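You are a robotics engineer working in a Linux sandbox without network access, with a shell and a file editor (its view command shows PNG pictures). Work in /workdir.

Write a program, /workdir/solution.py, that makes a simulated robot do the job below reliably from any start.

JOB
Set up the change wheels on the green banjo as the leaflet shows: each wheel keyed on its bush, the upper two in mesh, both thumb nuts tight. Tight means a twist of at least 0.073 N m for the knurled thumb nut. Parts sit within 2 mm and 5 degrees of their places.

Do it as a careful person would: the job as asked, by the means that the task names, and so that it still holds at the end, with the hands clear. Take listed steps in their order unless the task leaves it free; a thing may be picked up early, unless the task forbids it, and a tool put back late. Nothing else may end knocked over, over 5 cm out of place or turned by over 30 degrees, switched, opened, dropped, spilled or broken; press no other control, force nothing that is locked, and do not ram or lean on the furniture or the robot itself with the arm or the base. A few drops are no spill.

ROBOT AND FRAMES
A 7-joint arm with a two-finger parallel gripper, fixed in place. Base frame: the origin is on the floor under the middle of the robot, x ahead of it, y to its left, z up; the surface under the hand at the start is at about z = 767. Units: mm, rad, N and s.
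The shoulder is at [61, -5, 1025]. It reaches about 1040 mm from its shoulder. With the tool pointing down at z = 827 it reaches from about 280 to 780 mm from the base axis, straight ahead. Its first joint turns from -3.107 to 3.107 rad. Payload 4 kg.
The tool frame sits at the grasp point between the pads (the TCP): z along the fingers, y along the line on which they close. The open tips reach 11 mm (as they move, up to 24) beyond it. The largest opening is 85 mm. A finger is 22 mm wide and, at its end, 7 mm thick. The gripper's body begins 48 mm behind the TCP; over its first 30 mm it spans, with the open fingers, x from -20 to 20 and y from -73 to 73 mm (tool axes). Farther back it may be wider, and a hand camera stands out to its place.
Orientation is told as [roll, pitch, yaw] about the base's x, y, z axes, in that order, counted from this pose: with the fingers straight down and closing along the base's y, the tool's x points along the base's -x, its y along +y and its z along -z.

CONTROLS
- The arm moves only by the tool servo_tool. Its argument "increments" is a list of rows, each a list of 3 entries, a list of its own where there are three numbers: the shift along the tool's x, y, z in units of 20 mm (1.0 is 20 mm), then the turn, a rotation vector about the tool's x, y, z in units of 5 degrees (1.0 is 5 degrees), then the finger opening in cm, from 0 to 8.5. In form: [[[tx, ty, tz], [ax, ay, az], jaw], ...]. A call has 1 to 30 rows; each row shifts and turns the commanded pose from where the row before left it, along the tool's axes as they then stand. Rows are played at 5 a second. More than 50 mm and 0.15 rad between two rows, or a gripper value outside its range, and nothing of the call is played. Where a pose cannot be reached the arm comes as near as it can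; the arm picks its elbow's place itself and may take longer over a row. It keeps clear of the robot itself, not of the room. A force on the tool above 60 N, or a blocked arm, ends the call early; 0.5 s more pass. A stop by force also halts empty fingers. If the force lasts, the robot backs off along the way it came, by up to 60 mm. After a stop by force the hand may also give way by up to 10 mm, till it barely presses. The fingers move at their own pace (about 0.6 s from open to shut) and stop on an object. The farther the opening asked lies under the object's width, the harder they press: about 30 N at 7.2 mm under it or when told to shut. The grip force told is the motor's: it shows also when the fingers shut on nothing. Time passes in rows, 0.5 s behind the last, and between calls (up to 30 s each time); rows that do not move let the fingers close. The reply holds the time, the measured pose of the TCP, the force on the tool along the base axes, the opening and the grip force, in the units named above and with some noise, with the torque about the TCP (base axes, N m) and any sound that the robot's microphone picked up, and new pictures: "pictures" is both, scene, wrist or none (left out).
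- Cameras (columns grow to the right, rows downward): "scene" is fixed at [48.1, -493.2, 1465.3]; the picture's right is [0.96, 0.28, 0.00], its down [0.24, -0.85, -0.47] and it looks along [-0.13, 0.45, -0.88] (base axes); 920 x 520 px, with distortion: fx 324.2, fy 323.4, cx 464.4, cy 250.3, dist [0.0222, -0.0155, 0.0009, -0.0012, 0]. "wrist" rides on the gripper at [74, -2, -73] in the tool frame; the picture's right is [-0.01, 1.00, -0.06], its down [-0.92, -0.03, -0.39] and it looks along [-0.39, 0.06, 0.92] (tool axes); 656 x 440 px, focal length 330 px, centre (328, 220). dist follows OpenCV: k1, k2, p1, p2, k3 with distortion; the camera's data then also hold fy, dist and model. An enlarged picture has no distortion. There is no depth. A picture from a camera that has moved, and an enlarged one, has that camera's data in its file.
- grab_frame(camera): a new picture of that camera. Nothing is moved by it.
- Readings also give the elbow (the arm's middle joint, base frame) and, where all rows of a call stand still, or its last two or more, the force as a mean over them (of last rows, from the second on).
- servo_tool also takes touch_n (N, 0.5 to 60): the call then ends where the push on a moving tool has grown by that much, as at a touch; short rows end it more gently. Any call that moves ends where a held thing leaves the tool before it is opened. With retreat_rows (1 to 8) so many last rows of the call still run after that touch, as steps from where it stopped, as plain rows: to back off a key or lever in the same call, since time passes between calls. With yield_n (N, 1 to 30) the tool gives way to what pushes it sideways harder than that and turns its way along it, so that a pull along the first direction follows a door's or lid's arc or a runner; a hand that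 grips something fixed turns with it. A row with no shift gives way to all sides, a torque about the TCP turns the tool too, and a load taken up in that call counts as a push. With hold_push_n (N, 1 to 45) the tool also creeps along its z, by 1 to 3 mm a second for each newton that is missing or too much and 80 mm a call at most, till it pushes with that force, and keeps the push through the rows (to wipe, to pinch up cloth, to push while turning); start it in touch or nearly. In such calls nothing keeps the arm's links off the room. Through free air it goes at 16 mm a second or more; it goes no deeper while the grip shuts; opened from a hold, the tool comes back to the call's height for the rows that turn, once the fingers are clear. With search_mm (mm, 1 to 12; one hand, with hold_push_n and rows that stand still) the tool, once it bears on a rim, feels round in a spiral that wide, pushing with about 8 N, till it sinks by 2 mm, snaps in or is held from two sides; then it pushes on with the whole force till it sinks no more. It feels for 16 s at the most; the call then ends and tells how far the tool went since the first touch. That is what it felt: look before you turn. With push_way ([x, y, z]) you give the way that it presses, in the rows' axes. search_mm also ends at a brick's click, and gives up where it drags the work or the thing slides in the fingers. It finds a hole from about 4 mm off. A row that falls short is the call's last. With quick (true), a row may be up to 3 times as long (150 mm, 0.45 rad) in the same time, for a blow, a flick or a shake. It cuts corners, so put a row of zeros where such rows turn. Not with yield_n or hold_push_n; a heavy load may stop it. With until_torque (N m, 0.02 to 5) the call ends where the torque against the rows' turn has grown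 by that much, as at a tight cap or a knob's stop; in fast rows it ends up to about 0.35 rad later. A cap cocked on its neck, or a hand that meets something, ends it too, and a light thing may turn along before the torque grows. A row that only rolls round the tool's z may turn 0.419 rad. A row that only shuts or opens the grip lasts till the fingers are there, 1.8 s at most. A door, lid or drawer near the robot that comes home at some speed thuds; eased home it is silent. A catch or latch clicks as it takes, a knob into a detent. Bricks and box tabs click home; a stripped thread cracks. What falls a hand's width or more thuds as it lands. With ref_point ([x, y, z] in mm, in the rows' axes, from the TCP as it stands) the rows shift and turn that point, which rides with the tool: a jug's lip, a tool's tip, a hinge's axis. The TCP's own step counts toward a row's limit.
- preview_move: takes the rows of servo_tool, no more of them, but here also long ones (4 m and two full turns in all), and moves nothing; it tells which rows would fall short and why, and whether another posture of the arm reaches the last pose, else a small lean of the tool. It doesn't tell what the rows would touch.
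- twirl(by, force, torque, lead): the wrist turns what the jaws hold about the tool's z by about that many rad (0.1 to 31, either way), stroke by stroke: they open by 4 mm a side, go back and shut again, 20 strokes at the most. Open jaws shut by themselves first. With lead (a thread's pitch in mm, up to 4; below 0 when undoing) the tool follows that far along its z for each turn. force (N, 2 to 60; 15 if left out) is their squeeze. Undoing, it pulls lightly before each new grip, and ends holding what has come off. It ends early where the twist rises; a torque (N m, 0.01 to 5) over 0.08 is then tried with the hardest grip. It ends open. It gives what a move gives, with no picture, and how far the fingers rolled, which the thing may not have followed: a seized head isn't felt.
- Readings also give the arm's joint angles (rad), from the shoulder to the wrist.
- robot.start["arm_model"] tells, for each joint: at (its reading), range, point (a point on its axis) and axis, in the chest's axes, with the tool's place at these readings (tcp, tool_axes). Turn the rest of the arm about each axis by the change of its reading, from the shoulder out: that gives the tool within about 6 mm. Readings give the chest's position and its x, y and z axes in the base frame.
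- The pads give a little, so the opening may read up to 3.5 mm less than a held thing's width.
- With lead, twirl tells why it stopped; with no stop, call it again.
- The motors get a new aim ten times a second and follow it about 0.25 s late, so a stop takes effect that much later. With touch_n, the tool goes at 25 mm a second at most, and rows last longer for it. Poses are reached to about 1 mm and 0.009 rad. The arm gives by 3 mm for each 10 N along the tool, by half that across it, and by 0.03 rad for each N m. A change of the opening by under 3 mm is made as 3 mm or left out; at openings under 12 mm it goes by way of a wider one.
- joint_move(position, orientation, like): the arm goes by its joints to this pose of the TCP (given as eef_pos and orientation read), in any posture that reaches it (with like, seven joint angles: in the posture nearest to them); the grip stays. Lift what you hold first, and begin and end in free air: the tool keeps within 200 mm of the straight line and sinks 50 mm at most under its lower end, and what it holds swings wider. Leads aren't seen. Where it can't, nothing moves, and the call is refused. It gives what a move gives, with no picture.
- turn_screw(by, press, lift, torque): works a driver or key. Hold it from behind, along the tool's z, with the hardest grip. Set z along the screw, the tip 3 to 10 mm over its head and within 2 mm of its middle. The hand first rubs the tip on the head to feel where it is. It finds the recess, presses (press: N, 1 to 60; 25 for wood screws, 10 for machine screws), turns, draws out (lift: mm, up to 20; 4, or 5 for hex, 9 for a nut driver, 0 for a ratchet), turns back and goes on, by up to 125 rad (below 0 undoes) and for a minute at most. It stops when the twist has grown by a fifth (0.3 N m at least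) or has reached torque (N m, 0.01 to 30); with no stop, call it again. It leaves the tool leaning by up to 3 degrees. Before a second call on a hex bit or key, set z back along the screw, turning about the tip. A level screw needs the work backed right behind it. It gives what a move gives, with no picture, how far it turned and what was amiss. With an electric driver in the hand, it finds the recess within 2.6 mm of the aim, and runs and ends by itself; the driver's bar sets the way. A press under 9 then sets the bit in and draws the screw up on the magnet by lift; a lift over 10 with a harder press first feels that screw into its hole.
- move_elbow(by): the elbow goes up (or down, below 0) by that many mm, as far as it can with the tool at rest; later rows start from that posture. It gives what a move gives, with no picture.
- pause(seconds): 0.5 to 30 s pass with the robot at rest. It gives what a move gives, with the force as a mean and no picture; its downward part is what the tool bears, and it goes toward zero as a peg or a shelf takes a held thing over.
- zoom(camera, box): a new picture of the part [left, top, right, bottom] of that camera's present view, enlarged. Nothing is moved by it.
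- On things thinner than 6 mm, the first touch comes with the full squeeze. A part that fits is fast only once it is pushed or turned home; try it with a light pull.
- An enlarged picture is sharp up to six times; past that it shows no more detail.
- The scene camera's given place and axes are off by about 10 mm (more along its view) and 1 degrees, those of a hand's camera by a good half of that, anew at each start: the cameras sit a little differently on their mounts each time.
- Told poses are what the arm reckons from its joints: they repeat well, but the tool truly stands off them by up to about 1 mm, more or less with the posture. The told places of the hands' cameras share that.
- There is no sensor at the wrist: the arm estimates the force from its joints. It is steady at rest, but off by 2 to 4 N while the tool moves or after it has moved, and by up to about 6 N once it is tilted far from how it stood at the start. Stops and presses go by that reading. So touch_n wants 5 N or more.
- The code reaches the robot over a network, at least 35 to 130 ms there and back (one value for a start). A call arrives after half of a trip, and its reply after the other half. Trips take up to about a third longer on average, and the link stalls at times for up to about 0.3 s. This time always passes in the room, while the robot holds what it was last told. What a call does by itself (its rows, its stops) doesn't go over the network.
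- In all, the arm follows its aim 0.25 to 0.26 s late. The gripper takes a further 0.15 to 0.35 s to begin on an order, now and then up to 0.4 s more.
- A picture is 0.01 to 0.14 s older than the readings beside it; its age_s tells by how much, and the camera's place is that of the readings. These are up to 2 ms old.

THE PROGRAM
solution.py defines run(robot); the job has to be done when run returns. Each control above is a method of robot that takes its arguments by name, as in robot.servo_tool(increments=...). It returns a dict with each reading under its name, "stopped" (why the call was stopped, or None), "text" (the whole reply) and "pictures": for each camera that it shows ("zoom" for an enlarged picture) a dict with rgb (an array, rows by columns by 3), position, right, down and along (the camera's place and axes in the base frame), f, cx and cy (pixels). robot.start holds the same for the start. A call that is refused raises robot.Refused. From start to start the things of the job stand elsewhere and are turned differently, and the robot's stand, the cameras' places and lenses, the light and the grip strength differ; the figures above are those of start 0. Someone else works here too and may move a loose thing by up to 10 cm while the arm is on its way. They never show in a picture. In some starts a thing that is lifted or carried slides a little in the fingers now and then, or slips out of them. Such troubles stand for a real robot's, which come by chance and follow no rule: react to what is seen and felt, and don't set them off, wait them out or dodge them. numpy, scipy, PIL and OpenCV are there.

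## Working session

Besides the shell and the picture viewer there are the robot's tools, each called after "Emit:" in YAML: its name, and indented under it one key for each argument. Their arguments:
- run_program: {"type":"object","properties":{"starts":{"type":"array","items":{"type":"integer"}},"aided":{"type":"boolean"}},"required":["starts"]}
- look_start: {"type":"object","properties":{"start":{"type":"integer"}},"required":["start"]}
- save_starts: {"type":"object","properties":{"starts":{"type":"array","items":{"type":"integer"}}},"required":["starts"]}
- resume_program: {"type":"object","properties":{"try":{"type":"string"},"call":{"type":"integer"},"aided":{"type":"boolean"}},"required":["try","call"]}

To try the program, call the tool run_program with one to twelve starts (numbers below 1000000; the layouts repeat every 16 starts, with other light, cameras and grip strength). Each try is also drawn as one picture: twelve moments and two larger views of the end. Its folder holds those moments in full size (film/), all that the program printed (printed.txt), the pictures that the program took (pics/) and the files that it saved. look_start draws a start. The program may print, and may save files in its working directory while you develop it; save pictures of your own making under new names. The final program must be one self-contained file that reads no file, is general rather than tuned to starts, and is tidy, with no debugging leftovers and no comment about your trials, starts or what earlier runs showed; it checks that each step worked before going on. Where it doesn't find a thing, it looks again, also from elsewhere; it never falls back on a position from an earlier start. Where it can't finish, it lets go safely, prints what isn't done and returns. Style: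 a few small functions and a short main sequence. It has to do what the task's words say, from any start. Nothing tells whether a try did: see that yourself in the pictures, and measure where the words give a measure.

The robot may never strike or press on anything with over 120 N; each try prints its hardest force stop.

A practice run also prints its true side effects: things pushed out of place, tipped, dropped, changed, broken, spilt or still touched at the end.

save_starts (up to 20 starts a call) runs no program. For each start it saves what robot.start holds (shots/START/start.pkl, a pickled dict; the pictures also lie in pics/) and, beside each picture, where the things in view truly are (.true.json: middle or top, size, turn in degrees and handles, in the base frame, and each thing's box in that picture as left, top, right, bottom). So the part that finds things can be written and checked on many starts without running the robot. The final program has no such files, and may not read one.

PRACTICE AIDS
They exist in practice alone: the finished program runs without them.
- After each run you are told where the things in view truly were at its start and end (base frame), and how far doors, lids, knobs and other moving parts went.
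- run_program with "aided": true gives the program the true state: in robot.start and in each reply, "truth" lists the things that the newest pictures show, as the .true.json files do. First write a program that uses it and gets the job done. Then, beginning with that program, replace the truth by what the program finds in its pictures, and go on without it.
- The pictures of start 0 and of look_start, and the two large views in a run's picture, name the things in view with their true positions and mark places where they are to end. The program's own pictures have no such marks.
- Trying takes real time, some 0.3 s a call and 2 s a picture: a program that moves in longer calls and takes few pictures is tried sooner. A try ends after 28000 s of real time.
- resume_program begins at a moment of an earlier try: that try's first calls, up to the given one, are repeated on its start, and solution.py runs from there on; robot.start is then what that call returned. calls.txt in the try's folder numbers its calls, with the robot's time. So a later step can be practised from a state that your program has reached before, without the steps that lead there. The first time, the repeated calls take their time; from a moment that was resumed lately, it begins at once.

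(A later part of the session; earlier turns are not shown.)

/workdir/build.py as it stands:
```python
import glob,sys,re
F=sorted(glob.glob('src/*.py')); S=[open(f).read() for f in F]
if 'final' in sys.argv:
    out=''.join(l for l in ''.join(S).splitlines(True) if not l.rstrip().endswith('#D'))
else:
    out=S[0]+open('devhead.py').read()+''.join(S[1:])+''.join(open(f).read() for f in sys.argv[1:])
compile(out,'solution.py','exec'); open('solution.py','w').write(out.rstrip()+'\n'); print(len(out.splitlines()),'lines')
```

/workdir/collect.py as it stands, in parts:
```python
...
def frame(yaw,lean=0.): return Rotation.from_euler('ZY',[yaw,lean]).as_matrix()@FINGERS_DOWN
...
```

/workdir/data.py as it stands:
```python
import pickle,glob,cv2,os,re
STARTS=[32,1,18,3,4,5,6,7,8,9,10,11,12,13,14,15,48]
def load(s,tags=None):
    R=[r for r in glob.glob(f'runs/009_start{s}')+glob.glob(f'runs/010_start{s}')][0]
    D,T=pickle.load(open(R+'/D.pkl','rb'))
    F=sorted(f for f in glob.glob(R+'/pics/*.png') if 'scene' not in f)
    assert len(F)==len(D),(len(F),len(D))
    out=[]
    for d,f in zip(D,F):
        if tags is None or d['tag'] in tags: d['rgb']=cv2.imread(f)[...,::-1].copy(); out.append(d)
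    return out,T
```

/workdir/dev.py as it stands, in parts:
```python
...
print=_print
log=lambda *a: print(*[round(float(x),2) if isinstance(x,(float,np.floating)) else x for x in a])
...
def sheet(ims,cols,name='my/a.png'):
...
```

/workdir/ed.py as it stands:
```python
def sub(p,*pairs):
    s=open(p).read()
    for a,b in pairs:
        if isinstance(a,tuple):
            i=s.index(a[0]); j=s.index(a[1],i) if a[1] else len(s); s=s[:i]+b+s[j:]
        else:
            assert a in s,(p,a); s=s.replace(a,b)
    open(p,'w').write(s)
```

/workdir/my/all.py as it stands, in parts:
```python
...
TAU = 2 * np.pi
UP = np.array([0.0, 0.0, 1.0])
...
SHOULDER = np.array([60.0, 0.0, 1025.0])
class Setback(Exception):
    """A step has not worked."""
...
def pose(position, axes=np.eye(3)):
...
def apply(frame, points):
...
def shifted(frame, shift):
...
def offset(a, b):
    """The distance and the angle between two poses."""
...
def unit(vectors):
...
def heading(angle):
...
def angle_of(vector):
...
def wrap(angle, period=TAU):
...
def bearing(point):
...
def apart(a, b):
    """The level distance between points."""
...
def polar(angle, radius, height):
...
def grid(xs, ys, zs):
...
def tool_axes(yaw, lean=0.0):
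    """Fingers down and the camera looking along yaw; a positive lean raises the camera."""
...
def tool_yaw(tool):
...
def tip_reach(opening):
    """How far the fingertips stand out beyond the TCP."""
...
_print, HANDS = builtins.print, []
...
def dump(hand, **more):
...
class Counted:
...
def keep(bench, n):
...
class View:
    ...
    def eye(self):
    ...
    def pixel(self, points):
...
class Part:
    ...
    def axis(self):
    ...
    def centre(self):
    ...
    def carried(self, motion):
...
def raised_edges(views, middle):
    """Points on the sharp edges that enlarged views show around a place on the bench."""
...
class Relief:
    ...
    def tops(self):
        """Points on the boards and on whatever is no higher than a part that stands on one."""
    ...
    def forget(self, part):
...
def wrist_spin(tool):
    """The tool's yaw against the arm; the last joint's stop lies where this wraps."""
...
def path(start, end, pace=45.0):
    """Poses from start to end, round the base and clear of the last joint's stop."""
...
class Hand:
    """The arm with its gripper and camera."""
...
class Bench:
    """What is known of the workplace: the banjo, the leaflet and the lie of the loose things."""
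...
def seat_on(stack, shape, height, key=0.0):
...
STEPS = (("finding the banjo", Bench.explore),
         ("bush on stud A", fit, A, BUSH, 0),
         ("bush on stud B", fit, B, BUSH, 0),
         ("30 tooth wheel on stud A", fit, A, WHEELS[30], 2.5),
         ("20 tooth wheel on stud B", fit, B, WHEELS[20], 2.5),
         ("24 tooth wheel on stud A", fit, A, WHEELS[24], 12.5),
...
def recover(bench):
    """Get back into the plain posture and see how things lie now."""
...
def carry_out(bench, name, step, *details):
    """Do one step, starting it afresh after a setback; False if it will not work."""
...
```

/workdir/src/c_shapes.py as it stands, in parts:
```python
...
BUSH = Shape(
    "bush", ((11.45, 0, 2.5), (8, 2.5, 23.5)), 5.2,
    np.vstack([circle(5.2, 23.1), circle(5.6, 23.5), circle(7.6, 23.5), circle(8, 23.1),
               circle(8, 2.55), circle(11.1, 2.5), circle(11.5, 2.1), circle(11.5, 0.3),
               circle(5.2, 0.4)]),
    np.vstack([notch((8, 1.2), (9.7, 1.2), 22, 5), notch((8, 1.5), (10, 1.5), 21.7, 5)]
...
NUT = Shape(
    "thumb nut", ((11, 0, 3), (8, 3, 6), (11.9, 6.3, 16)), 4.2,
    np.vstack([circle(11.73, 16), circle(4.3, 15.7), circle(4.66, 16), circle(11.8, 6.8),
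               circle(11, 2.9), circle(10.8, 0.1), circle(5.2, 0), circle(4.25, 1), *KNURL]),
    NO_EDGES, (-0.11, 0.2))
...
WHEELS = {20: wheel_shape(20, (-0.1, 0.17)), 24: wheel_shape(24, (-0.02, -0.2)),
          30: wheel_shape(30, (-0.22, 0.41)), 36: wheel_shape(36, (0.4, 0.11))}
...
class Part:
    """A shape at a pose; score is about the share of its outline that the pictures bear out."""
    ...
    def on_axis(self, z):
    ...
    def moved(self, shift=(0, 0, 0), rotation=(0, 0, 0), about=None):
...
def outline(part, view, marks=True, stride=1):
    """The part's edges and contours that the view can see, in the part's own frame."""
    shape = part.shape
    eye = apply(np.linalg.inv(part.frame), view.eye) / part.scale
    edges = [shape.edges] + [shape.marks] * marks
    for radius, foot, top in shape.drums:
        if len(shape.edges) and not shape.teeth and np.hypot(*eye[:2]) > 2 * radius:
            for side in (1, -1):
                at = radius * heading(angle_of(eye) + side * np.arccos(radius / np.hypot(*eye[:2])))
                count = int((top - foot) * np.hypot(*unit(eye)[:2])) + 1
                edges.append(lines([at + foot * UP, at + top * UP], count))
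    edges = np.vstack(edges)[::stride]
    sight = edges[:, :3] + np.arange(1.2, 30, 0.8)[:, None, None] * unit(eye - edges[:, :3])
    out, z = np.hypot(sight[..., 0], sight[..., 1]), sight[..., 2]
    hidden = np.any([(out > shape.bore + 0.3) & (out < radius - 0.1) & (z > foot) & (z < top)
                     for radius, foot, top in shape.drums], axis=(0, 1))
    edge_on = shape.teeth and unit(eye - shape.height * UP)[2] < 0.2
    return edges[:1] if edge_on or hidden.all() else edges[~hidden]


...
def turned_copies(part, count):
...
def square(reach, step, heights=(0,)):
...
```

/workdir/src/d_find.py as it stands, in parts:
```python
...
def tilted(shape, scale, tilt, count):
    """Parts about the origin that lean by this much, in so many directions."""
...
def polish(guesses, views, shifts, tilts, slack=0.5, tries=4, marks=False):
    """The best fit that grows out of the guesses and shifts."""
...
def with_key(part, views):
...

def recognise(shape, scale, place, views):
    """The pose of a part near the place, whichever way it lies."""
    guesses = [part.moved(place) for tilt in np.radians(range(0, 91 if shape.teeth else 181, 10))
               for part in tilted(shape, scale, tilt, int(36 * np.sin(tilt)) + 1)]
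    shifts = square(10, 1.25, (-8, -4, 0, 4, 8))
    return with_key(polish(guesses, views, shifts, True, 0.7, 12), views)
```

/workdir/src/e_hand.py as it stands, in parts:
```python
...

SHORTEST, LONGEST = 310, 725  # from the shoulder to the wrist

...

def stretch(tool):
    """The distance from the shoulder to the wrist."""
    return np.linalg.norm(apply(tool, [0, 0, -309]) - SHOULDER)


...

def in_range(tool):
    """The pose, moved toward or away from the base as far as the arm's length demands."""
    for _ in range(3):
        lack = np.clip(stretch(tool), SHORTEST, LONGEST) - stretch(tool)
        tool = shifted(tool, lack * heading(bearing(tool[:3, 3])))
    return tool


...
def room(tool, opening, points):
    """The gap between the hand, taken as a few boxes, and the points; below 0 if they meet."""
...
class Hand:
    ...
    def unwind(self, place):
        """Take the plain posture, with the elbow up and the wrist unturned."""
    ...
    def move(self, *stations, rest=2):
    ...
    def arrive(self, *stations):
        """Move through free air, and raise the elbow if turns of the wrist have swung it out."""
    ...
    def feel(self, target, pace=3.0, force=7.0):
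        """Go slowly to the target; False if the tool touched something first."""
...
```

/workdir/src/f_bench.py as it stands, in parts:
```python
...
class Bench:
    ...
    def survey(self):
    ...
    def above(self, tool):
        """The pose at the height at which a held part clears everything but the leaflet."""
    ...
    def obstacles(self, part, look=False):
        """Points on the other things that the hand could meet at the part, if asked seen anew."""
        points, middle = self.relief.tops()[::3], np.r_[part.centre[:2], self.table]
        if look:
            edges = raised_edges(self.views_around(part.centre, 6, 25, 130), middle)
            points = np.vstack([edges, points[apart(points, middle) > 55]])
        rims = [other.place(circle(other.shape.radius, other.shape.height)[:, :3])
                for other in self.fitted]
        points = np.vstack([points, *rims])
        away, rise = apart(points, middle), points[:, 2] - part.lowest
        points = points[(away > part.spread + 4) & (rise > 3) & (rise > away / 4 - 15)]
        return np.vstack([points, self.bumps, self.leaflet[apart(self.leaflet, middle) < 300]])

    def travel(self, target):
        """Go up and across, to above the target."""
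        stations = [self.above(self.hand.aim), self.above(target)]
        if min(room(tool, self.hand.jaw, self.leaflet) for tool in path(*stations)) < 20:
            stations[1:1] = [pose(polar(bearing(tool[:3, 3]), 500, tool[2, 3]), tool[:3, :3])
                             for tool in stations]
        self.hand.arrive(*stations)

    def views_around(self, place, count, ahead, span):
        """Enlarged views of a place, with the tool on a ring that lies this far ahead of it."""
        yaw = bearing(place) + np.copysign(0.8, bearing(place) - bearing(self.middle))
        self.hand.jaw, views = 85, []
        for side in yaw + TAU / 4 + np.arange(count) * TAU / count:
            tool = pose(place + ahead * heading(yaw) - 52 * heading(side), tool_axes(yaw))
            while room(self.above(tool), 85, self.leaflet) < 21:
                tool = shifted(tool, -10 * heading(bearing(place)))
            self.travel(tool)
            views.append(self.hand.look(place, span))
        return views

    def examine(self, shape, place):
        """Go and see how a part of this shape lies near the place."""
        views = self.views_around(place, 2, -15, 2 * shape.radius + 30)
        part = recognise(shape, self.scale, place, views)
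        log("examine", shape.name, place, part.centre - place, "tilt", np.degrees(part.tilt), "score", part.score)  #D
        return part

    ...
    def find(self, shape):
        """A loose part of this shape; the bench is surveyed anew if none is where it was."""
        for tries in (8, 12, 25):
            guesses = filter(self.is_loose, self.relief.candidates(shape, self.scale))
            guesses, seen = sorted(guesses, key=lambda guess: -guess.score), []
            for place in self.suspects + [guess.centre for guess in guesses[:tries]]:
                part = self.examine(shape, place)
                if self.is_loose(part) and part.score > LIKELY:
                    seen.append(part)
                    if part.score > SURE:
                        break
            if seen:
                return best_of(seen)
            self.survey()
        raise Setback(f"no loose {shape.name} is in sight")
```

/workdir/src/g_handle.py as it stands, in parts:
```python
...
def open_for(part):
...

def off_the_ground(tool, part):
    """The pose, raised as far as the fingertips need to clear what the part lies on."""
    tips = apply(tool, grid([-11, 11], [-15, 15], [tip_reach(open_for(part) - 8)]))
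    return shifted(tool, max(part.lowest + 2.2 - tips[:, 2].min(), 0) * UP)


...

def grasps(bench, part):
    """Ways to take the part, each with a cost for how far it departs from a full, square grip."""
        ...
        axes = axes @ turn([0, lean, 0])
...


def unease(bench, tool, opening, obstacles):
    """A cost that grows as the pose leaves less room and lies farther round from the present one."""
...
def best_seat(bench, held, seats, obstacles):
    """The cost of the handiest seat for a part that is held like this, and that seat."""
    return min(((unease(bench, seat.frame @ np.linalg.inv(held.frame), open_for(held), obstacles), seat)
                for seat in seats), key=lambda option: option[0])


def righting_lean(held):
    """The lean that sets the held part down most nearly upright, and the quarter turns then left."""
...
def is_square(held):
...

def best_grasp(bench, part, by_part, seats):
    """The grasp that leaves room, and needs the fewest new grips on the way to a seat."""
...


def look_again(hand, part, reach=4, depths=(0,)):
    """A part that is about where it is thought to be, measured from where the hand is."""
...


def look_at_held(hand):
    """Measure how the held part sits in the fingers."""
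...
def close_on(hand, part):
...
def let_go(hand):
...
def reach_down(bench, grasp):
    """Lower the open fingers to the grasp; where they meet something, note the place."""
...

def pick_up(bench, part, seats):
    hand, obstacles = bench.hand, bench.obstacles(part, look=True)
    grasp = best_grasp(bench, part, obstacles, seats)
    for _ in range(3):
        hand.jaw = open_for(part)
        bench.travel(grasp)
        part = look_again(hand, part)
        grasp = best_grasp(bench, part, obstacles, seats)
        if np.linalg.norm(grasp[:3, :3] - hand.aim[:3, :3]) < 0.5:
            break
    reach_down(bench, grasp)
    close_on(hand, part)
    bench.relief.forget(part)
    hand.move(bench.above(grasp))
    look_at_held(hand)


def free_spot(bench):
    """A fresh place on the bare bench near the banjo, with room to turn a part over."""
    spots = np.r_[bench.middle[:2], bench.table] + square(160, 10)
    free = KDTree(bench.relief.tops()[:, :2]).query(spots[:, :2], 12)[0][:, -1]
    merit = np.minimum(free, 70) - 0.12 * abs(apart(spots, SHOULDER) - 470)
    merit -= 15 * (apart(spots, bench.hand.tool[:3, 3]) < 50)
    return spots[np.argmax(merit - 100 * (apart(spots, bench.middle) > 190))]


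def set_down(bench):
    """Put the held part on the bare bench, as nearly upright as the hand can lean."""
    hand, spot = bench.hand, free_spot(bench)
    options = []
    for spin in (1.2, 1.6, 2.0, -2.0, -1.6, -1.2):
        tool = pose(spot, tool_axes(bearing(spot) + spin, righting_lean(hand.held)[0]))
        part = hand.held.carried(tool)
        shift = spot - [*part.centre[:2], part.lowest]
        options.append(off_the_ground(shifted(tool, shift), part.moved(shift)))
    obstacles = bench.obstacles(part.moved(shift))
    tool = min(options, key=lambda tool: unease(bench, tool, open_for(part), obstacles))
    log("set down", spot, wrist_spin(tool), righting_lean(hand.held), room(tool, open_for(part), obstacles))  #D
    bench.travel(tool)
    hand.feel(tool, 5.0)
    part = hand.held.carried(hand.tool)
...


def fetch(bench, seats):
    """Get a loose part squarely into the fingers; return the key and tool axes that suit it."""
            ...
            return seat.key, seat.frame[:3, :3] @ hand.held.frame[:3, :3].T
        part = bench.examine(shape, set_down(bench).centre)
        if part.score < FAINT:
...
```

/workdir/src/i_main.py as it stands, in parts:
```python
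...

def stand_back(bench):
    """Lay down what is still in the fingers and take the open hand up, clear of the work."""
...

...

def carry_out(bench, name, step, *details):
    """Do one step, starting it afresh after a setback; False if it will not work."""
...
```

View /workdir/my/a.png

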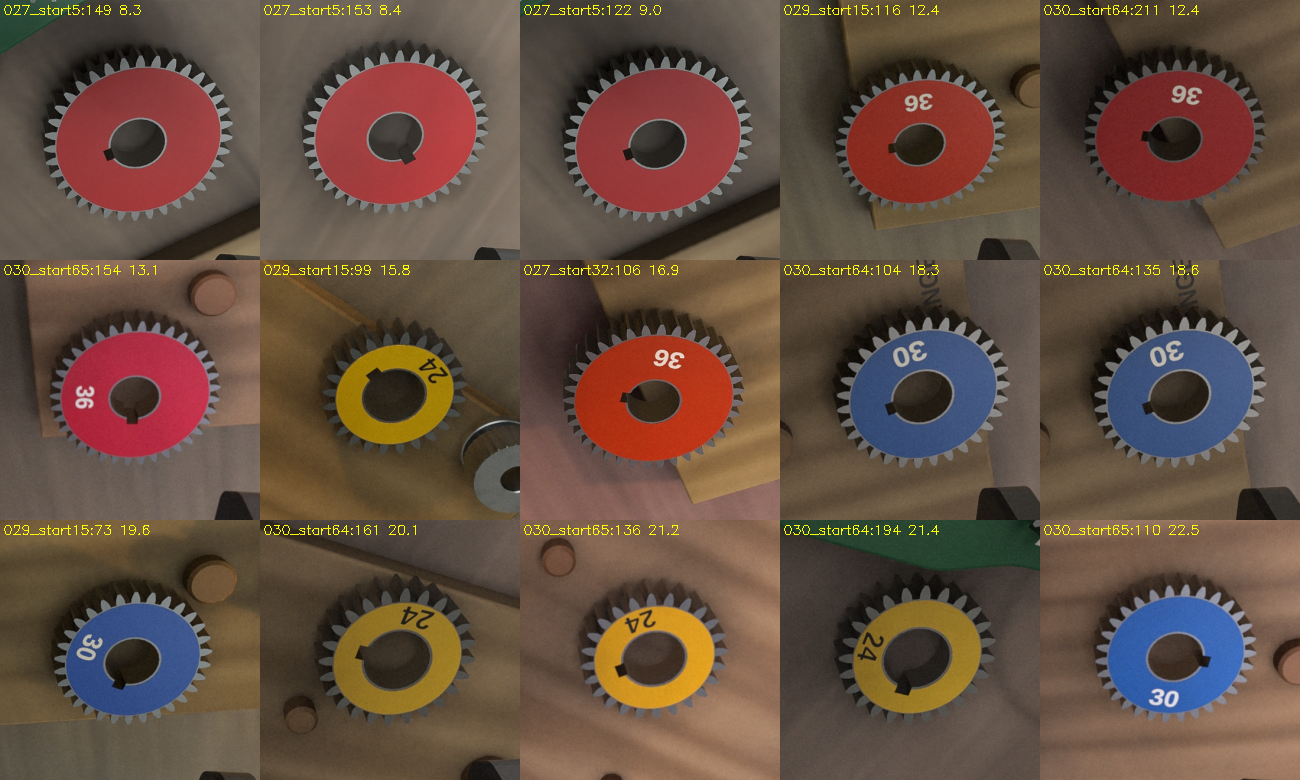

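```bash
cd /workdir && cat > e1.py <<'EOF'
from ed import sub
sub('src/c_shapes.py',
('''    edges = np.vstack(edges)[::stride]
''','''    edges = np.vstack(edges)[::stride]
    if shape.teeth and eye[2] < 0:
        edges[:, 2] = 0  # a wheel has the same edges on both faces
'''),
('unit(eye - shape.height * UP)[2] < 0.2','abs(unit(eye - shape.height / 2 * UP)[2]) < 0.2'))
sub('src/d_find.py',
(('def recognise(',None),'''def with_number(wheel, views):
    """Turn a located wheel so that its upper face is the one that bears its number."""
    def unevenness(part, angle):
        radii = np.linspace(9.6, part.shape.radius - 4.5, 12)[:, None, None]
        patch = radii * heading(angle + np.linspace(-0.3, 0.3, 25)) + part.shape.height * UP
        pixels = view.pixel(part.place(patch)).astype(np.float32)
        return cv2.remap(cv2.blur(view.rgb, (3, 3)), pixels, None, cv2.INTER_LINEAR).std(1).mean()

    view = max(views, key=lambda view: abs(unit(view.eye - wheel.centre) @ wheel.axis))
    away, facing = sorted([wheel, wheel.moved(rotation=wheel.frame[:3, 0] * TAU / 2)],
                          key=lambda part: (view.eye - part.centre) @ part.axis)
    log("  number", unevenness(facing, -TAU / 4), unevenness(facing, TAU / 4))  #D
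    return facing if unevenness(facing, -TAU / 4) > unevenness(facing, TAU / 4) + 4 else away


def recognise(shape, scale, place, views):
    """The pose of a part near the place, whichever way it lies."""
    guesses = [part.moved(place) for tilt in np.radians(range(0, 91 if shape.teeth else 181, 10))
               for part in tilted(shape, scale, tilt, int(36 * np.sin(tilt)) + 1)]
    shifts = square(10, 1.25, (-8, -4, 0, 4, 8))
    part = with_key(polish(guesses, views, shifts, True, 0.7, 12), views)
    return with_number(part, views) if shape.teeth else part


'''))
sub('src/g_handle.py',
(('def off_the_ground(','def grasps('),'''def off_the_ground(tool, part, aside=0.0):
    """The pose, slid up to that far along the pads and then raised, till the tips clear the ground."""
    tips = apply(tool, grid([-11, 11], [-15, 15], [tip_reach(open_for(part) - 8)]))
    lack, slope = max(part.lowest + 2.2 - tips[:, 2].min(), 0), tool[2, 0]
    slide = np.clip(lack / slope, -aside, aside) if abs(slope) > 0.4 else 0
    return shifted(tool, slide * tool[:3, 0] + (lack - slide * slope) * UP)


def grasp_pose(part, axes, aside=0.0):
    height, depth = {BUSH.name: (21, 8), NUT.name: (11, 5)}.get(part.shape.name, (5, 4))
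    x, _, z = (part.on_axis(height) - part.centre) @ axes
    place = part.centre + axes @ [x + aside, 0, z + depth - tip_reach(open_for(part) - 8)]
    return off_the_ground(pose(place, axes), part, 5 * bool(part.shape.teeth))


'''),
('''def set_down(bench):
    """Put the held part on the bare bench, as nearly upright as the hand can lean."""''','''def set_down(bench, lean=0.0):
    """Put the held part on the bare bench, with the hand leaning by that much."""'''),
('tool_axes(bearing(spot) + spin, righting_lean(hand.held)[0]))','tool_axes(bearing(spot) + spin, lean))'),
('set_down(bench).centre','set_down(bench, righting_lean(hand.held)[0]).centre'))
EOF
python e1.py; cat > t13.py <<'EOF'
import dev
from dev import *
R=[]; dev.log=lambda *a: R.append((round(a[1]-a[2],1),round(a[2],1)))
for run,i,t,s,F,sc,vs in pickle.load(open('my/W.pkl','rb')):
    p=with_number(Part(WHEELS[t],s,F,sc),vs); R[-1]+=(t,int(np.degrees(p.tilt)))
print(sorted(R)[:12], max(r[1] for r in R))
EOF
python t13.py | sed 's/np.float64//g'; cat > x7.py <<'EOF'


def run(robot):
    global with_number
    robot = Counted(robot); bench = Bench(Hand(robot)); HANDS.append(bench.hand); right = with_number
    def wrong(w, v):
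        w = right(w, v); return w.moved(rotation=w.frame[:3, 0] * TAU / 2)
    try:
        carry_out(bench, *STEPS[0]); keep(bench, 0)
        for t in ((36, 20), (30, 24))[int(bench.middle[1] > 0)]:
            for with_number in (wrong, right):
                log("=====", t, with_number.__name__)
                try:
                    fetch(bench, turned_copies(seat_on(bench.stacks[0], WHEELS[t], 2.5), 6)); set_down(bench); print("ok", t)
                except Setback as e:
                    print("fail", t, e)
                recover(bench)
    except Exception:
        import traceback
        log(traceback.format_exc()); _print("CRASH", traceback.format_exc()[-250:])
    finally:
        dump(HANDS[0])
EOF
python build.py x7.py
```

```text
[((-1.3), (3.2), 36, 179), ((-0.5), (2.2), 36, 179), ((-0.0), (0.9), 36, 179), ((0.0), (1.0), 20, 179), ((0.4), (0.6), 20, 178), ((11.6), (1.8), 36, 0), ((13.2), (0.9), 36, 0), ((13.3), (1.8), 36, 7), ((14.1), (1.2), 36, 0), ((14.9), (1.2), 36, 0), ((15.0), (0.5), 36, 0), ((15.2), (0.7), 36, 0)] 3.7
1500 lines
```

```bash
cd /workdir && cat > t13.py <<'EOF'
import dev
from dev import *
dev.log=lambda *a: 0; ims=[]
for run,i,t,s,F,sc,vs in pickle.load(open('my/W.pkl','rb')):
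    if t==20 and with_number(Part(WHEELS[t],s,F,sc),vs).tilt>2: print(run,i); ims.append(cv2.resize(vs[0].rgb[:,108:548],(220,220),interpolation=cv2.INTER_AREA))
sheet(ims,2)
EOF
python t13.py
```

```text
030_start74 124
030_start74 134
```

View /workdir/my/a.png

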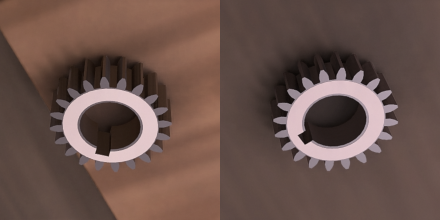

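Emit:
run_program:
  starts: [1,5,3,10]
  aided: true

```text
start 1: the program ran to its end; ended at 889 s after 588 calls; force stops 0; side effects: none; picture: runs/031_start1/film.png
truly, at the start (base frame, mm): gear banjo middle [543.0, 146.0, 717.0], turned 14.0 degrees; keyed bush middle [550.0, -31.0, 713.0], turned 57.0 degrees; keyed bush middle [547.0, -104.0, 713.0], turned -93.0 degrees; thirty tooth wheel middle [562.0, 405.0, 707.0], turned 167.0 degrees; twenty-four tooth wheel middle [625.0, -115.0, 707.0], turned -122.0 degrees; twenty tooth wheel middle [622.0, 329.0, 707.0], turned 24.0 degrees; thirty-six tooth wheel middle [636.0, 401.0, 707.0], turned 83.0 degrees; knurled thumb nut middle [728.0, -4.0, 710.0], turned -179.0 degrees; knurled thumb nut middle [565.0, -156.0, 710.0], turned 95.0 degrees; twenty-seven tooth wheel middle [517.0, 281.0, 707.0], turned -77.0 degrees; change wheel board middle [562.0, 326.0, 699.0], turned -91.0 degrees
truly, at the end (base frame, mm): gear banjo middle [543.0, 146.0, 717.0], turned 14.0 degrees; keyed bush middle [550.0, -31.0, 713.0], turned 57.0 degrees; keyed bush middle [547.0, -104.0, 713.0], turned -93.0 degrees; thirty tooth wheel middle [535.0, 41.0, 713.0], turned -20.0 degrees; twenty-four tooth wheel middle [384.0, 211.0, 695.0], turned -88.0 degrees; twenty tooth wheel middle [622.0, 329.0, 707.0], turned 24.0 degrees; thirty-six tooth wheel middle [636.0, 401.0, 707.0], turned 83.0 degrees; knurled thumb nut middle [728.0, -4.0, 710.0], turned -179.0 degrees; knurled thumb nut middle [565.0, -156.0, 710.0], turned 95.0 degrees; twenty-seven tooth wheel middle [517.0, 281.0, 707.0], turned -77.0 degrees; change wheel board middle [562.0, 326.0, 699.0], turned -91.0 degrees
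fail 30 out of reach t 267.8 call 168
fail 30 the 30 tooth wheel could not be gripped squarely t 617.1 call 395
fail 24 the fingers have missed the 24 tooth wheel t 720.2 call 464
ok 24 t 831.1 call 541

start 5: the program ran to its end; ended at 1020 s after 673 calls; force stops 0; side effects: none; picture: runs/031_start5/film.png
truly, at the start (base frame, mm): gear banjo middle [550.0, -100.0, 801.0], turned -6.0 degrees; keyed bush middle [666.0, -362.0, 797.0], turned -65.0 degrees; keyed bush middle [528.0, -390.0, 797.0], turned -127.0 degrees; thirty tooth wheel middle [653.0, 233.0, 790.0], turned -154.0 degrees; twenty-four tooth wheel middle [653.0, -185.0, 790.0], turned 135.0 degrees; twenty tooth wheel middle [682.0, 43.0, 790.0], turned -130.0 degrees; thirty-six tooth wheel middle [721.0, 178.0, 790.0], turned 159.0 degrees; knurled thumb nut middle [640.0, -415.0, 780.0], turned 64.0 degrees; knurled thumb nut middle [626.0, -382.0, 793.0], turned -82.0 degrees; twenty-seven tooth wheel middle [562.0, 92.0, 790.0], turned -86.0 degrees; change wheel board middle [617.0, 134.0, 781.0], turned -100.0 degrees; bush and nut board middle [580.0, -307.0, 782.0], turned -73.0 degrees
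truly, at the end (base frame, mm): gear banjo middle [550.0, -100.0, 801.0], turned -6.0 degrees; keyed bush middle [666.0, -362.0, 797.0], turned -65.0 degrees; keyed bush middle [528.0, -390.0, 797.0], turned -127.0 degrees; thirty tooth wheel middle [653.0, 233.0, 790.0], turned -154.0 degrees; twenty-four tooth wheel middle [653.0, -185.0, 790.0], turned 135.0 degrees; twenty tooth wheel middle [430.0, -214.0, 789.0], turned -31.0 degrees; thirty-six tooth wheel middle [389.0, -31.0, 777.0], turned -72.0 degrees; knurled thumb nut middle [640.0, -415.0, 780.0], turned 64.0 degrees; knurled thumb nut middle [626.0, -382.0, 793.0], turned -82.0 degrees; change wheel board middle [617.0, 134.0, 781.0], turned -100.0 degrees; twenty-seven tooth wheel middle [562.0, 92.0, 790.0], turned -86.0 degrees
fail 36 out of reach t 288.9 call 183
ok 36 t 553.8 call 352
ok 20 t 836.4 call 543
fail 20 the 20 tooth wheel could not be gripped squarely t 959.8 call 626

start 3: the program ran to its end; ended at 702 s after 484 calls; force stops 0; side effects: none; picture: runs/031_start3/film.png
truly, at the start (base frame, mm): gear banjo middle [543.0, 107.0, 724.0], turned -176.0 degrees; keyed bush middle [521.0, 11.0, 720.0], turned 33.0 degrees; keyed bush middle [681.0, -8.0, 720.0], turned -40.0 degrees; thirty tooth wheel middle [501.0, 381.0, 714.0], turned 40.0 degrees; twenty-four tooth wheel middle [567.0, -96.0, 714.0], turned -84.0 degrees; twenty tooth wheel middle [588.0, 370.0, 714.0], turned -170.0 degrees; thirty-six tooth wheel middle [627.0, 383.0, 714.0], turned -180.0 degrees; knurled thumb nut middle [667.0, -126.0, 717.0], turned 101.0 degrees; knurled thumb nut middle [496.0, -106.0, 717.0], turned 120.0 degrees; bush and nut board middle [596.0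, -58.0, 707.0], turned -98.0 degrees; thirty-three tooth wheel middle [659.0, -68.0, 714.0], turned -92.0 degrees
truly, at the end (base frame, mm): 
ok 30 t 327.7 call 210
fail 30 stopped in row 13: the held thing left the tool; the commanded pose is now the measured one t 433.5 call 282
fail 24 out of reach t 540.0 call 356
ok 24 t 652.3 call 436

start 10: the program ran to its end; ended at 1138 s after 745 calls; force stops 0; side effects: none; picture: runs/031_start10/film.png
truly, at the start (base frame, mm): gear banjo middle [472.0, -398.0, 802.0], turned -157.0 degrees; keyed bush middle [438.0, -557.0, 797.0], turned 62.0 degrees; keyed bush middle [235.0, -590.0, 797.0], turned -16.0 degrees; thirty tooth wheel middle [672.0, -137.0, 790.0], turned -147.0 degrees; twenty-four tooth wheel middle [269.0, -535.0, 790.0], turned -13.0 degrees; twenty tooth wheel middle [715.0, -320.0, 790.0], turned -48.0 degrees; thirty-six tooth wheel middle [758.0, -202.0, 790.0], turned -45.0 degrees; knurled thumb nut middle [284.0, -670.0, 794.0], turned 62.0 degrees; knurled thumb nut middle [455.0, -592.0, 794.0], turned 110.0 degrees; twenty-seven tooth wheel middle [602.0, -257.0, 790.0], turned -120.0 degrees; change wheel board middle [670.0, -253.0, 782.0], turned -134.0 degrees
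truly, at the end (base frame, mm): gear banjo middle [472.0, -398.0, 802.0], turned -157.0 degrees; keyed bush middle [438.0, -557.0, 797.0], turned 62.0 degrees; keyed bush middle [235.0, -590.0, 797.0], turned -16.0 degrees; thirty tooth wheel middle [672.0, -137.0, 790.0], turned -147.0 degrees; twenty-four tooth wheel middle [269.0, -535.0, 790.0], turned -13.0 degrees; twenty tooth wheel middle [310.0, -353.0, 778.0], turned 5.0 degrees; thirty-six tooth wheel middle [409.0, -305.0, 778.0], turned -94.0 degrees; knurled thumb nut middle [284.0, -670.0, 794.0], turned 62.0 degrees; knurled thumb nut middle [455.0, -592.0, 794.0], turned 110.0 degrees; change wheel board middle [670.0, -253.0, 782.0], turned -134.0 degrees; twenty-seven tooth wheel middle [602.0, -257.0, 790.0], turned -120.0 degrees
ok 36 t 318.9 call 213
ok 36 t 526.9 call 356
fail 20 out of reach t 676.2 call 456
ok 20 t 1078.6 call 698
```

```bash
cd /workdir && cat > sl.sh <<'EOF'
# sl.sh RUN_startS [from to]: short log
awk -F: -v a=${2:-0} -v b=${3:-9999} '$1>=a && $1<=b' runs/$1/log.txt | grep -vE "pair|facing|level|green|leaflet|banjo " | sed -E 's/np.float64\((-?[0-9]\.[0-9]{2})[0-9e-]*\)/\1/; s/ft_force.*out of reach, approached as far as the arm can//; s/ft_force.*\|//; s/ tooth wheel//; s/\(1 is at the shoulder\)//; s/([0-9]{2,}\.[0-9])[0-9]+/\1/g; s/ +/ /g' | awk '/grasp/{if(g==1&&0)next} {print}' | cut -c1-140
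EOF
bash sl.sh 031_start1 52 175 | grep -v again | awk '!/grasp/||(n++%2==1)' | head -42; echo; for s in 5 3 10; do bash sl.sh 031_start$s | grep -B3 "short by" ; done
```

```text
54: grasp 30 spin 0.55 lean [-0.59 -0. ] at [ 7.41 0.02 21.1] room 11.6 cost 7.75
56: held [ 7.33 1.01 21.1] [ 0.18 0.79 -0.43] tilt [33.9 0.12] key 0.24 score 0.69 w 45.9
56: set down [453.9 22.2 689.4 ] 1.95 (0.93, 1) 6.01
58: number 23.0 1.01
58: examine 30 [453.3 21.5 714.1] [-3.3 3.23 2.16] tilt 89.3 score 0.37
64: grasp 30 spin 2.0 lean [-0.59 0. ] at [ 0. 0. 17.8] room 18.9 cost 4.94
66: held [ 0.5 1.04 17.9] [0.36 1.58 0.21] tilt [46.1 -0.4 ] key 0.39 score 0.9 w 45.9
66: set down [383.9 212.2 689.4 ] 1.17 (0.93, 0) 17.0
66: ! : row 4 (row 4: joint 6, 7 at its end ; short by 7.0 mm and 0.052 rad)
66: ##### fail 30 out of reach t 267.8 call 168
66: set down [383.9 212.2 689.4 ] 2.0 (0.93, 0) 40.9
66: ! : row 3 (row 3: joint 6, 7 at its end ; short by 12.0 mm and 0.0 rad)
88: ===== 30 with_number
90: number 1.29 1.04
90: examine 30 [386.6 213.3 694.2] [-0.89 0.8 -0.47] tilt 179.5 score 0.89
96: grasp 30 spin 1.34 lean [-0.59 -0.01] at [ 7.42 0.03 21.2 ] room 11.2 cost 7.74
98: held [ 8.06 1.07 20.5] [-0.05 0.65 0.32] tilt [34.0 0.48] key 0.41 score 0.74 w 45.9
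98: set down [463.9 22.2 689.4 ] 4.33 (0.93, 1) 16.9
100: number 16.9 1.56
100: examine 30 [463.8 23.4 713.2] [-1.52 -2.29 -0.07] tilt 89.9 score 0.7
106: grasp 30 spin 4.27 lean [0. 0.] at [-0. 0. 17.8] room 24.6 cost 7.12
108: held [ 0.94 0.99 18.3] [0.25 1.02 0.15] tilt [57.3 0.15] key -0.11 score 0.82 w 45.9
108: set down [533.9 42.2 689.4 ] 4.28 (-0.00, 1) 28.1
110: number 14.7 1.91
110: examine 30 [533.7 41.3 712.8] [-3.09 3.04 0.36] tilt 89.9 score 0.67
116: grasp 30 spin 4.27 lean [0. 0.] at [-0. -0. 17.8] room 28.9 cost 7.12
118: held [ 0.1 0.9 18.9] [0.41 1.04 0.22] tilt [57.3 -0.12] key 0.07 score 0.82 w 45.9
118: set down [463.9 22.2 689.4 ] 4.28 (0.00, 1) 24.3
120: number 17.4 1.19
120: examine 30 [463.8 22.2 712.7] [-0.12 0.55 0.44] tilt 89.9 score 0.68
126: grasp 30 spin 4.28 lean [0. 0.] at [ 0. -0. 17.8] room 24.4 cost 7.12
128: held [ 0.5 1.03 17.1] [ 0.37 0.14 -0.11] tilt [57.3 0.04] key -0.0 score 0.82 w 45.9
128: set down [533.9 42.2 689.4 ] 4.28 (-0.00, 1) 28.0
130: number 14.6 1.68
130: examine 30 [534.3 42.7 713.0] [-1.13 0.77 0.12] tilt 89.9 score 0.67
136: grasp 30 spin 4.28 lean [0. 0.] at [ 0. -0. 17.8] room 29.5 cost 7.12
138: held [ 0.44 0.99 18.2] [0.58 1.11 0.17] tilt [57.3 -0.11] key 0.04 score 0.82 w 45.9
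138: set down [463.9 22.2 689.4 ] 4.28 (0.00, 1) 24.2
140: number 17.0 1.6
140: examine 30 [463.8 22.1 712.9] [-0.14 0.47 -0.09] tilt 89.9 score 0.68
146: grasp 30 spin 4.29 lean [0. 0.] at [-0. -0. 17.8] room 24.4 cost 7.12
148: held [ 0.49 0.93 18.9] [0.6 0.32 0.39] tilt [57.3 0.04] key -0.1 score 0.82 w 45.9

70: grasp 36 spin 2.02 lean [-0.59 0. ] at [ 0. -0. 15.2] room 23.1 cost 4.59
71: held [-0.22 -0.13 15.2] [0.34 0.01 0.07] tilt [46.1 -0.22] key 0.24 score 0.94 w 60.1
71: set down [428.8 9.02 772.1] 1.97 (0.93, 0) 14.5
71: ! : row 10 (row 10: joint 6, 7 at its end ; short by 6.0 mm and 0.035 rad)
71: ##### fail 36 out of reach t 288.9 call 183
71: set down [ 398.8 -180.9 772.1] 2.0 (0.93, 0) 41.7
71: ! : row 3 (row 3: joint 6, 7 at its end ; short by 36.0 mm and 0.0 rad)
144: grasp 24 spin 3.3 lean [-0.58 0.01] at [ 7.45 -0.05 22.7] room 12.2 cost 7.58
145: held [ 7.02 -0.1 23.7] [-0.34 -0.08 1.02] tilt [33.5 -0.77] key -0.25 score 0.77 w 36.4
145: set down [394. 209. 698.0] 1.94 (0.94, 1) 51.3
145: ! : row 13 (row 13: the arm would meet the robot's body; short by 6.0 mm and 0.035 rad)
167: number 19.2 1.82
167: examine 20 [ 317.8 -352.9 790.9] [-0.19 -0.37 0.03] tilt 90.0 score 0.69
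173: grasp 20 spin 1.63 lean [-0.59 0. ] at [ 0. -0. 19.4] room 16.2 cost 4.97
173: ! : row 27 (row 27: joint 6, 7 at its end ; short by 2.0 mm and 0.087 rad)
173: ##### fail 20 out of reach t 676.2 call 456
173: ! : row 1 (row 1: joint 6, 7 at its end ; short by 11.0 mm and 0.0 rad)
```

```bash
cd /workdir && cat > t14.py <<'EOF'
from dev import *
def wrist_angles(tool):
    w=apply(tool,[0,0,-309])-SHOULDER; d=np.linalg.norm(w)
    p=np.arcsin(w[2]/d)-np.arccos(min((d*d+314**2-421**2)/(2*d*314),1))
    f=(np.cos(p)*heading(angle_of(w))+np.sin(p)*UP)@tool[:3,:3]
    return np.arccos(f[2]), wrap(angle_of(-f)-wrist_spin(tool))
P=lambda x,y,z,s,l: pose([x,y,z],tool_axes(bearing(np.array([x,y,z]))+s,l))
for name,a,b in (('leave set-down, 031_1',P(454,22,797,1.95,.93),P(454,22,797,5.48,0)),('to set-down, 031_3',P(567,-96,806,3.3,-.63),P(394,209,806,1.94,.94)),('ok 029_48',P(620,-303,874,5.7,-.63),P(416,175,874,1.16,.91))):
    print(name); print(np.array([wrist_angles(t) for t in path(a,b)][::2]).T.round(1))
for z in (670,800):
  for r in (380,470,600):
    print('z',z,'r',r)
    for l in (-.63,0,.5,.95):
        print('  lean',l,' '.join('%.1f/%+.1f'%wrist_angles(P(60+r,0,z,s,l)) for s in (.6,1.2,1.6,2,2.6,3.14)))
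EOF
python t14.py
```

```text
leave set-down, 031_1
[[ 0.9  0.8  0.7  0.6  0.5  0.4  0.3  0.4  0.4  0.5  0.6  0.6  0.6  0.5]
 [-2.  -2.3 -2.5 -2.8 -3.1  2.7  2.1  1.6  1.1  0.7  0.5  0.3  0.1  0. ]]
to set-down, 031_3
[[ 1.6  1.2  0.8  0.4  0.4  0.7  1. ]
 [-0.   0.   0.  -0.4 -1.5 -1.8 -1.7]]
ok 029_48
[[ 0.7  0.9  1.1  1.2  1.2  1.1  0.9  0.6  0.4  0.4  0.6  0.9  1.1  1.4]
 [-0.8 -0.6 -0.4 -0.2 -0.1 -0.   0.1  0.1 -0.2 -0.8 -1.1 -1.1 -1.  -0.8]]
z 670 r 380
  lean -0.63 0.9/+3.0 0.6/+2.0 0.7/+1.3 0.9/+0.8 1.1/+0.3 1.2/+0.0
  lean 0 0.2/+0.0 0.2/+0.0 0.2/+0.0 0.2/+0.0 0.2/+0.0 0.2/+0.0
  lean 0.5 0.9/-0.4 0.7/-0.8 0.6/-1.3 0.5/-2.0 0.7/-2.9 1.0/-3.1
  lean 0.95 1.6/-0.4 1.3/-0.9 1.0/-1.4 0.9/-2.2 1.3/+3.0 2.1/+3.1
z 670 r 470
  lean -0.63 0.7/+2.7 0.7/+1.6 0.9/+1.0 1.1/+0.6 1.4/+0.3 1.5/+0.0
  lean 0 0.4/+0.0 0.4/+0.0 0.4/+0.0 0.4/+0.0 0.4/+0.0 0.4/+0.0
  lean 0.5 1.2/-0.3 0.9/-0.6 0.7/-1.0 0.5/-1.5 0.5/-2.6 0.6/-3.1
  lean 0.95 1.9/-0.2 1.5/-0.7 1.2/-1.2 1.0/-1.9 1.2/-3.0 1.6/+3.1
z 670 r 600
  lean -0.63 0.5/+2.1 0.8/+1.1 1.1/+0.7 1.5/+0.4 2.0/+0.1 2.1/+0.0
  lean 0 0.8/+0.0 0.8/+0.0 0.8/+0.0 0.8/+0.0 0.8/+0.0 0.8/+0.0
  lean 0.5 1.8/-0.1 1.3/-0.4 1.0/-0.6 0.7/-0.9 0.3/-1.7 0.2/-3.1
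  lean 0.95 2.2/-0.1 2.0/-0.3 1.4/-0.9 1.0/-1.5 0.9/-2.6 1.1/-3.1
z 800 r 380
  lean -0.63 0.6/+2.5 0.7/+1.5 0.9/+1.0 1.1/+0.7 1.3/+0.3 1.4/+0.0
  lean 0 0.5/+0.0 0.5/+0.0 0.5/+0.0 0.5/+0.0 0.5/+0.0 0.5/+0.0
  lean 0.5 1.2/-0.3 1.0/-0.7 0.8/-1.0 0.6/-1.4 0.4/-2.4 0.5/-3.1
  lean 0.95 1.7/-0.3 1.4/-0.8 1.2/-1.3 1.0/-1.9 1.2/-3.1 2.1/+3.1
z 800 r 470
  lean -0.63 0.5/+2.2 0.8/+1.2 1.0/+0.8 1.3/+0.5 1.6/+0.2 1.7/+0.0
  lean 0 0.7/+0.0 0.7/+0.0 0.7/+0.0 0.7/+0.0 0.7/+0.0 0.7/+0.0
  lean 0.5 1.4/-0.2 1.1/-0.5 0.9/-0.8 0.7/-1.1 0.3/-1.8 0.2/-3.1
  lean 0.95 2.0/-0.2 1.6/-0.7 1.3/-1.1 1.0/-1.6 1.0/-2.7 1.4/-3.1
z 800 r 600
  lean -0.63 0.5/+1.5 0.9/+0.9 1.3/+0.6 1.6/+0.3 2.2/+0.0 2.2/+0.0
  lean 0 1.0/+0.0 1.0/+0.0 1.0/+0.0 1.0/+0.0 1.0/+0.0 1.0/+0.0
  lean 0.5 1.9/-0.1 1.4/-0.3 1.1/-0.5 0.8/-0.7 0.4/-1.0 0.1/-0.0
  lean 0.95 2.4/+0.0 2.0/-0.2 1.5/-0.8 1.1/-1.3 0.8/-2.3 0.9/-3.1
```

```bash
cd /workdir && cat > e1.py <<'EOF'
from ed import sub
sub('src/e_hand.py',
('SHORTEST, LONGEST = 310, 725','UPPER_ARM, FOREARM, HAND_LENGTH = 421, 314, 309\nSHORTEST, LONGEST = 310, 725'),
(('def stretch(tool):','def in_range('),'''def wrist_of(tool):
    """The wrist's place, counted from the shoulder."""
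    return apply(tool, [0, 0, -HAND_LENGTH]) - SHOULDER


def stretch(tool):
    return np.linalg.norm(wrist_of(tool))


def within_reach(tool):
    """True if the arm, with its elbow up, takes the pose with no joint near its stop."""
    wrist, length, spin = wrist_of(tool), stretch(tool), wrist_spin(tool)
    if not SHORTEST + 30 < length < LONGEST - 5:
        return False
    pitch = np.arcsin(wrist[2] / length)
    pitch -= np.arccos((length ** 2 + FOREARM ** 2 - UPPER_ARM ** 2) / (2 * length * FOREARM))
    forearm = (np.cos(pitch) * heading(angle_of(wrist)) + np.sin(pitch) * UP) @ tool[:3, :3]
    bend = np.arccos(0.999 * forearm[2])
    twist = wrap(angle_of(-forearm) - spin) * (bend > 0.25)
    return bend < 1.9 and abs(twist) < 2 and all(0.4 < a < TAU - 0.4 for a in (spin, spin + twist))


'''))
sub('src/f_bench.py',
('''            edges = raised_edges(self.views_around(part.centre, 6, 25, 130), middle)
            points = np.vstack([edges, points[apart(points, middle) > 55]])''',
'''            views = self.views_around(part.centre, tool_yaw(self.hand.aim), 6, 25, 130)
            points = np.vstack([raised_edges(views, middle), points[apart(points, middle) > 55]])'''),
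(('    def travel(self, target):','        self.hand.jaw, views = 85, []'),'''    def travel(self, target):
        """Go up and across to above the target, with the hand upright on the way."""
        start, end = self.above(self.hand.aim), self.above(target)
        between = [pose(tool[:3, 3], tool_axes(tool_yaw(tool))) for tool in (start, end)]
        if min(room(tool, self.hand.jaw, self.leaflet) for tool in path(*between)) < 20:
            between = [pose(polar(bearing(tool[:3, 3]), 500, tool[2, 3]), tool[:3, :3])
                       for tool in between]
        self.hand.arrive(start, *between, end)

    def views_around(self, place, yaw, count, ahead, span):
        """Enlarged views of a place, with the tool on a ring that lies this far ahead of it."""
'''),
('''    def examine(self, shape, place):
        """Go and see how a part of this shape lies near the place."""
        views = self.views_around(place, 2, -15''','''    def examine(self, shape, place, yaw):
        """Go and see, looking along yaw, how a part of this shape lies near the place."""
        views = self.views_around(place, yaw, 2, -15'''),
('for tries in (8, 12, 25):','for tries, spin in ((8, 0.8), (12, 2.2), (25, 1.5)):'),
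('''                part = self.examine(shape, place)
''','''                outward = np.copysign(spin, bearing(place) - bearing(self.middle))
                part = self.examine(shape, place, bearing(place) + outward)
'''))
sub('src/g_handle.py',
('''                for seat in seats), key=lambda option: option[0])''','''                for seat in seats), key=lambda option: option[0], default=(np.inf, None))'''),
(('def best_grasp(','def look_again('),'''def best_grasp(bench, part, by_part, seats=()):
    """The cost and pose of the grasp that leaves room and needs the fewest new grips."""
    by_seat, least, best = seats and bench.obstacles(seats[0]), 40.0, None
    for cost, tool in sorted(grasps(bench, part), key=lambda grasp: grasp[0]):
        held = part.carried(np.linalg.inv(tool))
        if cost < least:
            cost += unease(bench, tool, open_for(part), by_part)
        if cost < least:
            direct = best_seat(bench, held, seats, by_seat)[0] if is_square(held) else np.inf
            cost += min(direct, 4 + 4 * righting_lean(held)[1] + 8 * held.axis[1] ** 2)
        if cost < least:
            least, best = cost, tool
    if seats and best is not None: log("grasp", part.shape.name, "spin", wrist_spin(best), "lean", best[2, :2], "at", part.carried(np.linalg.inv(best)).centre, "room", room(best, open_for(part), by_part), "cost", least)  #D
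    return least, best


'''),
(('def pick_up(','def fetch('),'''def pick_up(bench, part, seats):
    """Choose a grasp, see the part once more from right above it, and lift the part."""
    hand, obstacles = bench.hand, bench.obstacles(part, look=True)
    for looks in range(4):
        grasp = best_grasp(bench, part, obstacles, seats)[1]
        if grasp is None:
            raise Setback(f"the fingers cannot get at the {part.shape.name}")
        if looks and offset(grasp, hand.aim)[1] < 0.35:
            break
        hand.jaw = open_for(part)
        bench.travel(grasp)
        part = look_again(hand, part)
    reach_down(bench, grasp)
    close_on(hand, part)
    bench.relief.forget(part)
    hand.move(bench.above(grasp))
    look_at_held(hand)


def free_spots(bench):
    """The roomiest places on the bare bench near the banjo."""
    spots = np.r_[bench.middle[:2], bench.table] + square(180, 10)
    free = KDTree(bench.relief.tops()[:, :2]).query(spots[:, :2], 12)[0][:, -1]
    merit = np.minimum(free, 70) - 0.12 * abs(apart(spots, SHOULDER) - 470)
    merit[apart(spots, bench.middle) > 190] = -np.inf
    enough = merit.max() - 12
    while merit.max() > enough:
        yield (spot := spots[merit.argmax()])
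        merit[apart(spots, spot) < 60] = -np.inf


def set_down(bench, lean=0.0):
    """Put the held part on the bare bench with this lean, where it is easy to take again."""
    def resting(spot, spin):
        tool = pose(spot, tool_axes(bearing(spot) + spin, lean))
        part = hand.held.carried(tool)
        shift = spot - [*part.centre[:2], part.lowest]
        return off_the_ground(shifted(tool, shift), part.moved(shift)), part.moved(shift)

    def trouble(option):
        tool, part = option
        obstacles = bench.obstacles(part)
        later = best_grasp(bench, part, obstacles)[0] if part.tilt > 0.8 else 0
        return unease(bench, tool, open_for(part), obstacles) + later

    hand, spins = bench.hand, np.arange(0.9, TAU - 0.8, 0.32)
    tool, part = min((resting(spot, spin) for spot in free_spots(bench) for spin in spins), key=trouble)
    log("set down", part.centre, wrist_spin(tool), lean, room(tool, open_for(part), bench.obstacles(part)), trouble((tool, part)), len(list(free_spots(bench))))  #D
    bench.travel(tool)
    hand.feel(tool, 5.0)
    let_go(hand)
    hand.move(hand.aim, rest=6)
    hand.move(bench.above(tool))
    return part


'''),
('''        part = bench.examine(shape, set_down(bench, righting_lean(hand.held)[0]).centre)
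''','''        place = set_down(bench, righting_lean(hand.held)[0]).centre
        part = bench.examine(shape, place, tool_yaw(hand.aim))
'''))
sub('src/i_main.py',
(('def stand_back(bench):','def carry_out('),'''def withdraw(bench):
    """Take the hand straight up, and then high and toward the base."""
    hand = bench.hand
    hand.move(shifted(bench.above(hand.aim), 20 * UP), rest=0)
    high = polar(bearing(hand.aim[:3, 3]), 430, bench.table + 220)
    hand.move(pose(high, tool_axes(tool_yaw(hand.aim))))


def stand_back(bench):
    """Lay down what is still in the fingers and take the open hand clear of the work."""
    hand = bench.hand
    if hand.held and hand.width > 10:
        set_down(bench)
    elif hand.jaw == 0:
        let_go(hand)
    withdraw(bench)


def recover(bench):
    """Get back into the plain posture with empty fingers, and see how things lie now."""
    with suppress(Setback):
        stand_back(bench)
    bench.hand.unwind(polar(bearing(bench.hand.aim[:3, 3]), 430, bench.table + 220))
    if bench.hand.held:
        stand_back(bench)
    if bench.stacks:
        bench.survey()


'''))
EOF
python e1.py; python build.py x7.py
```

```text
1530 lines
```

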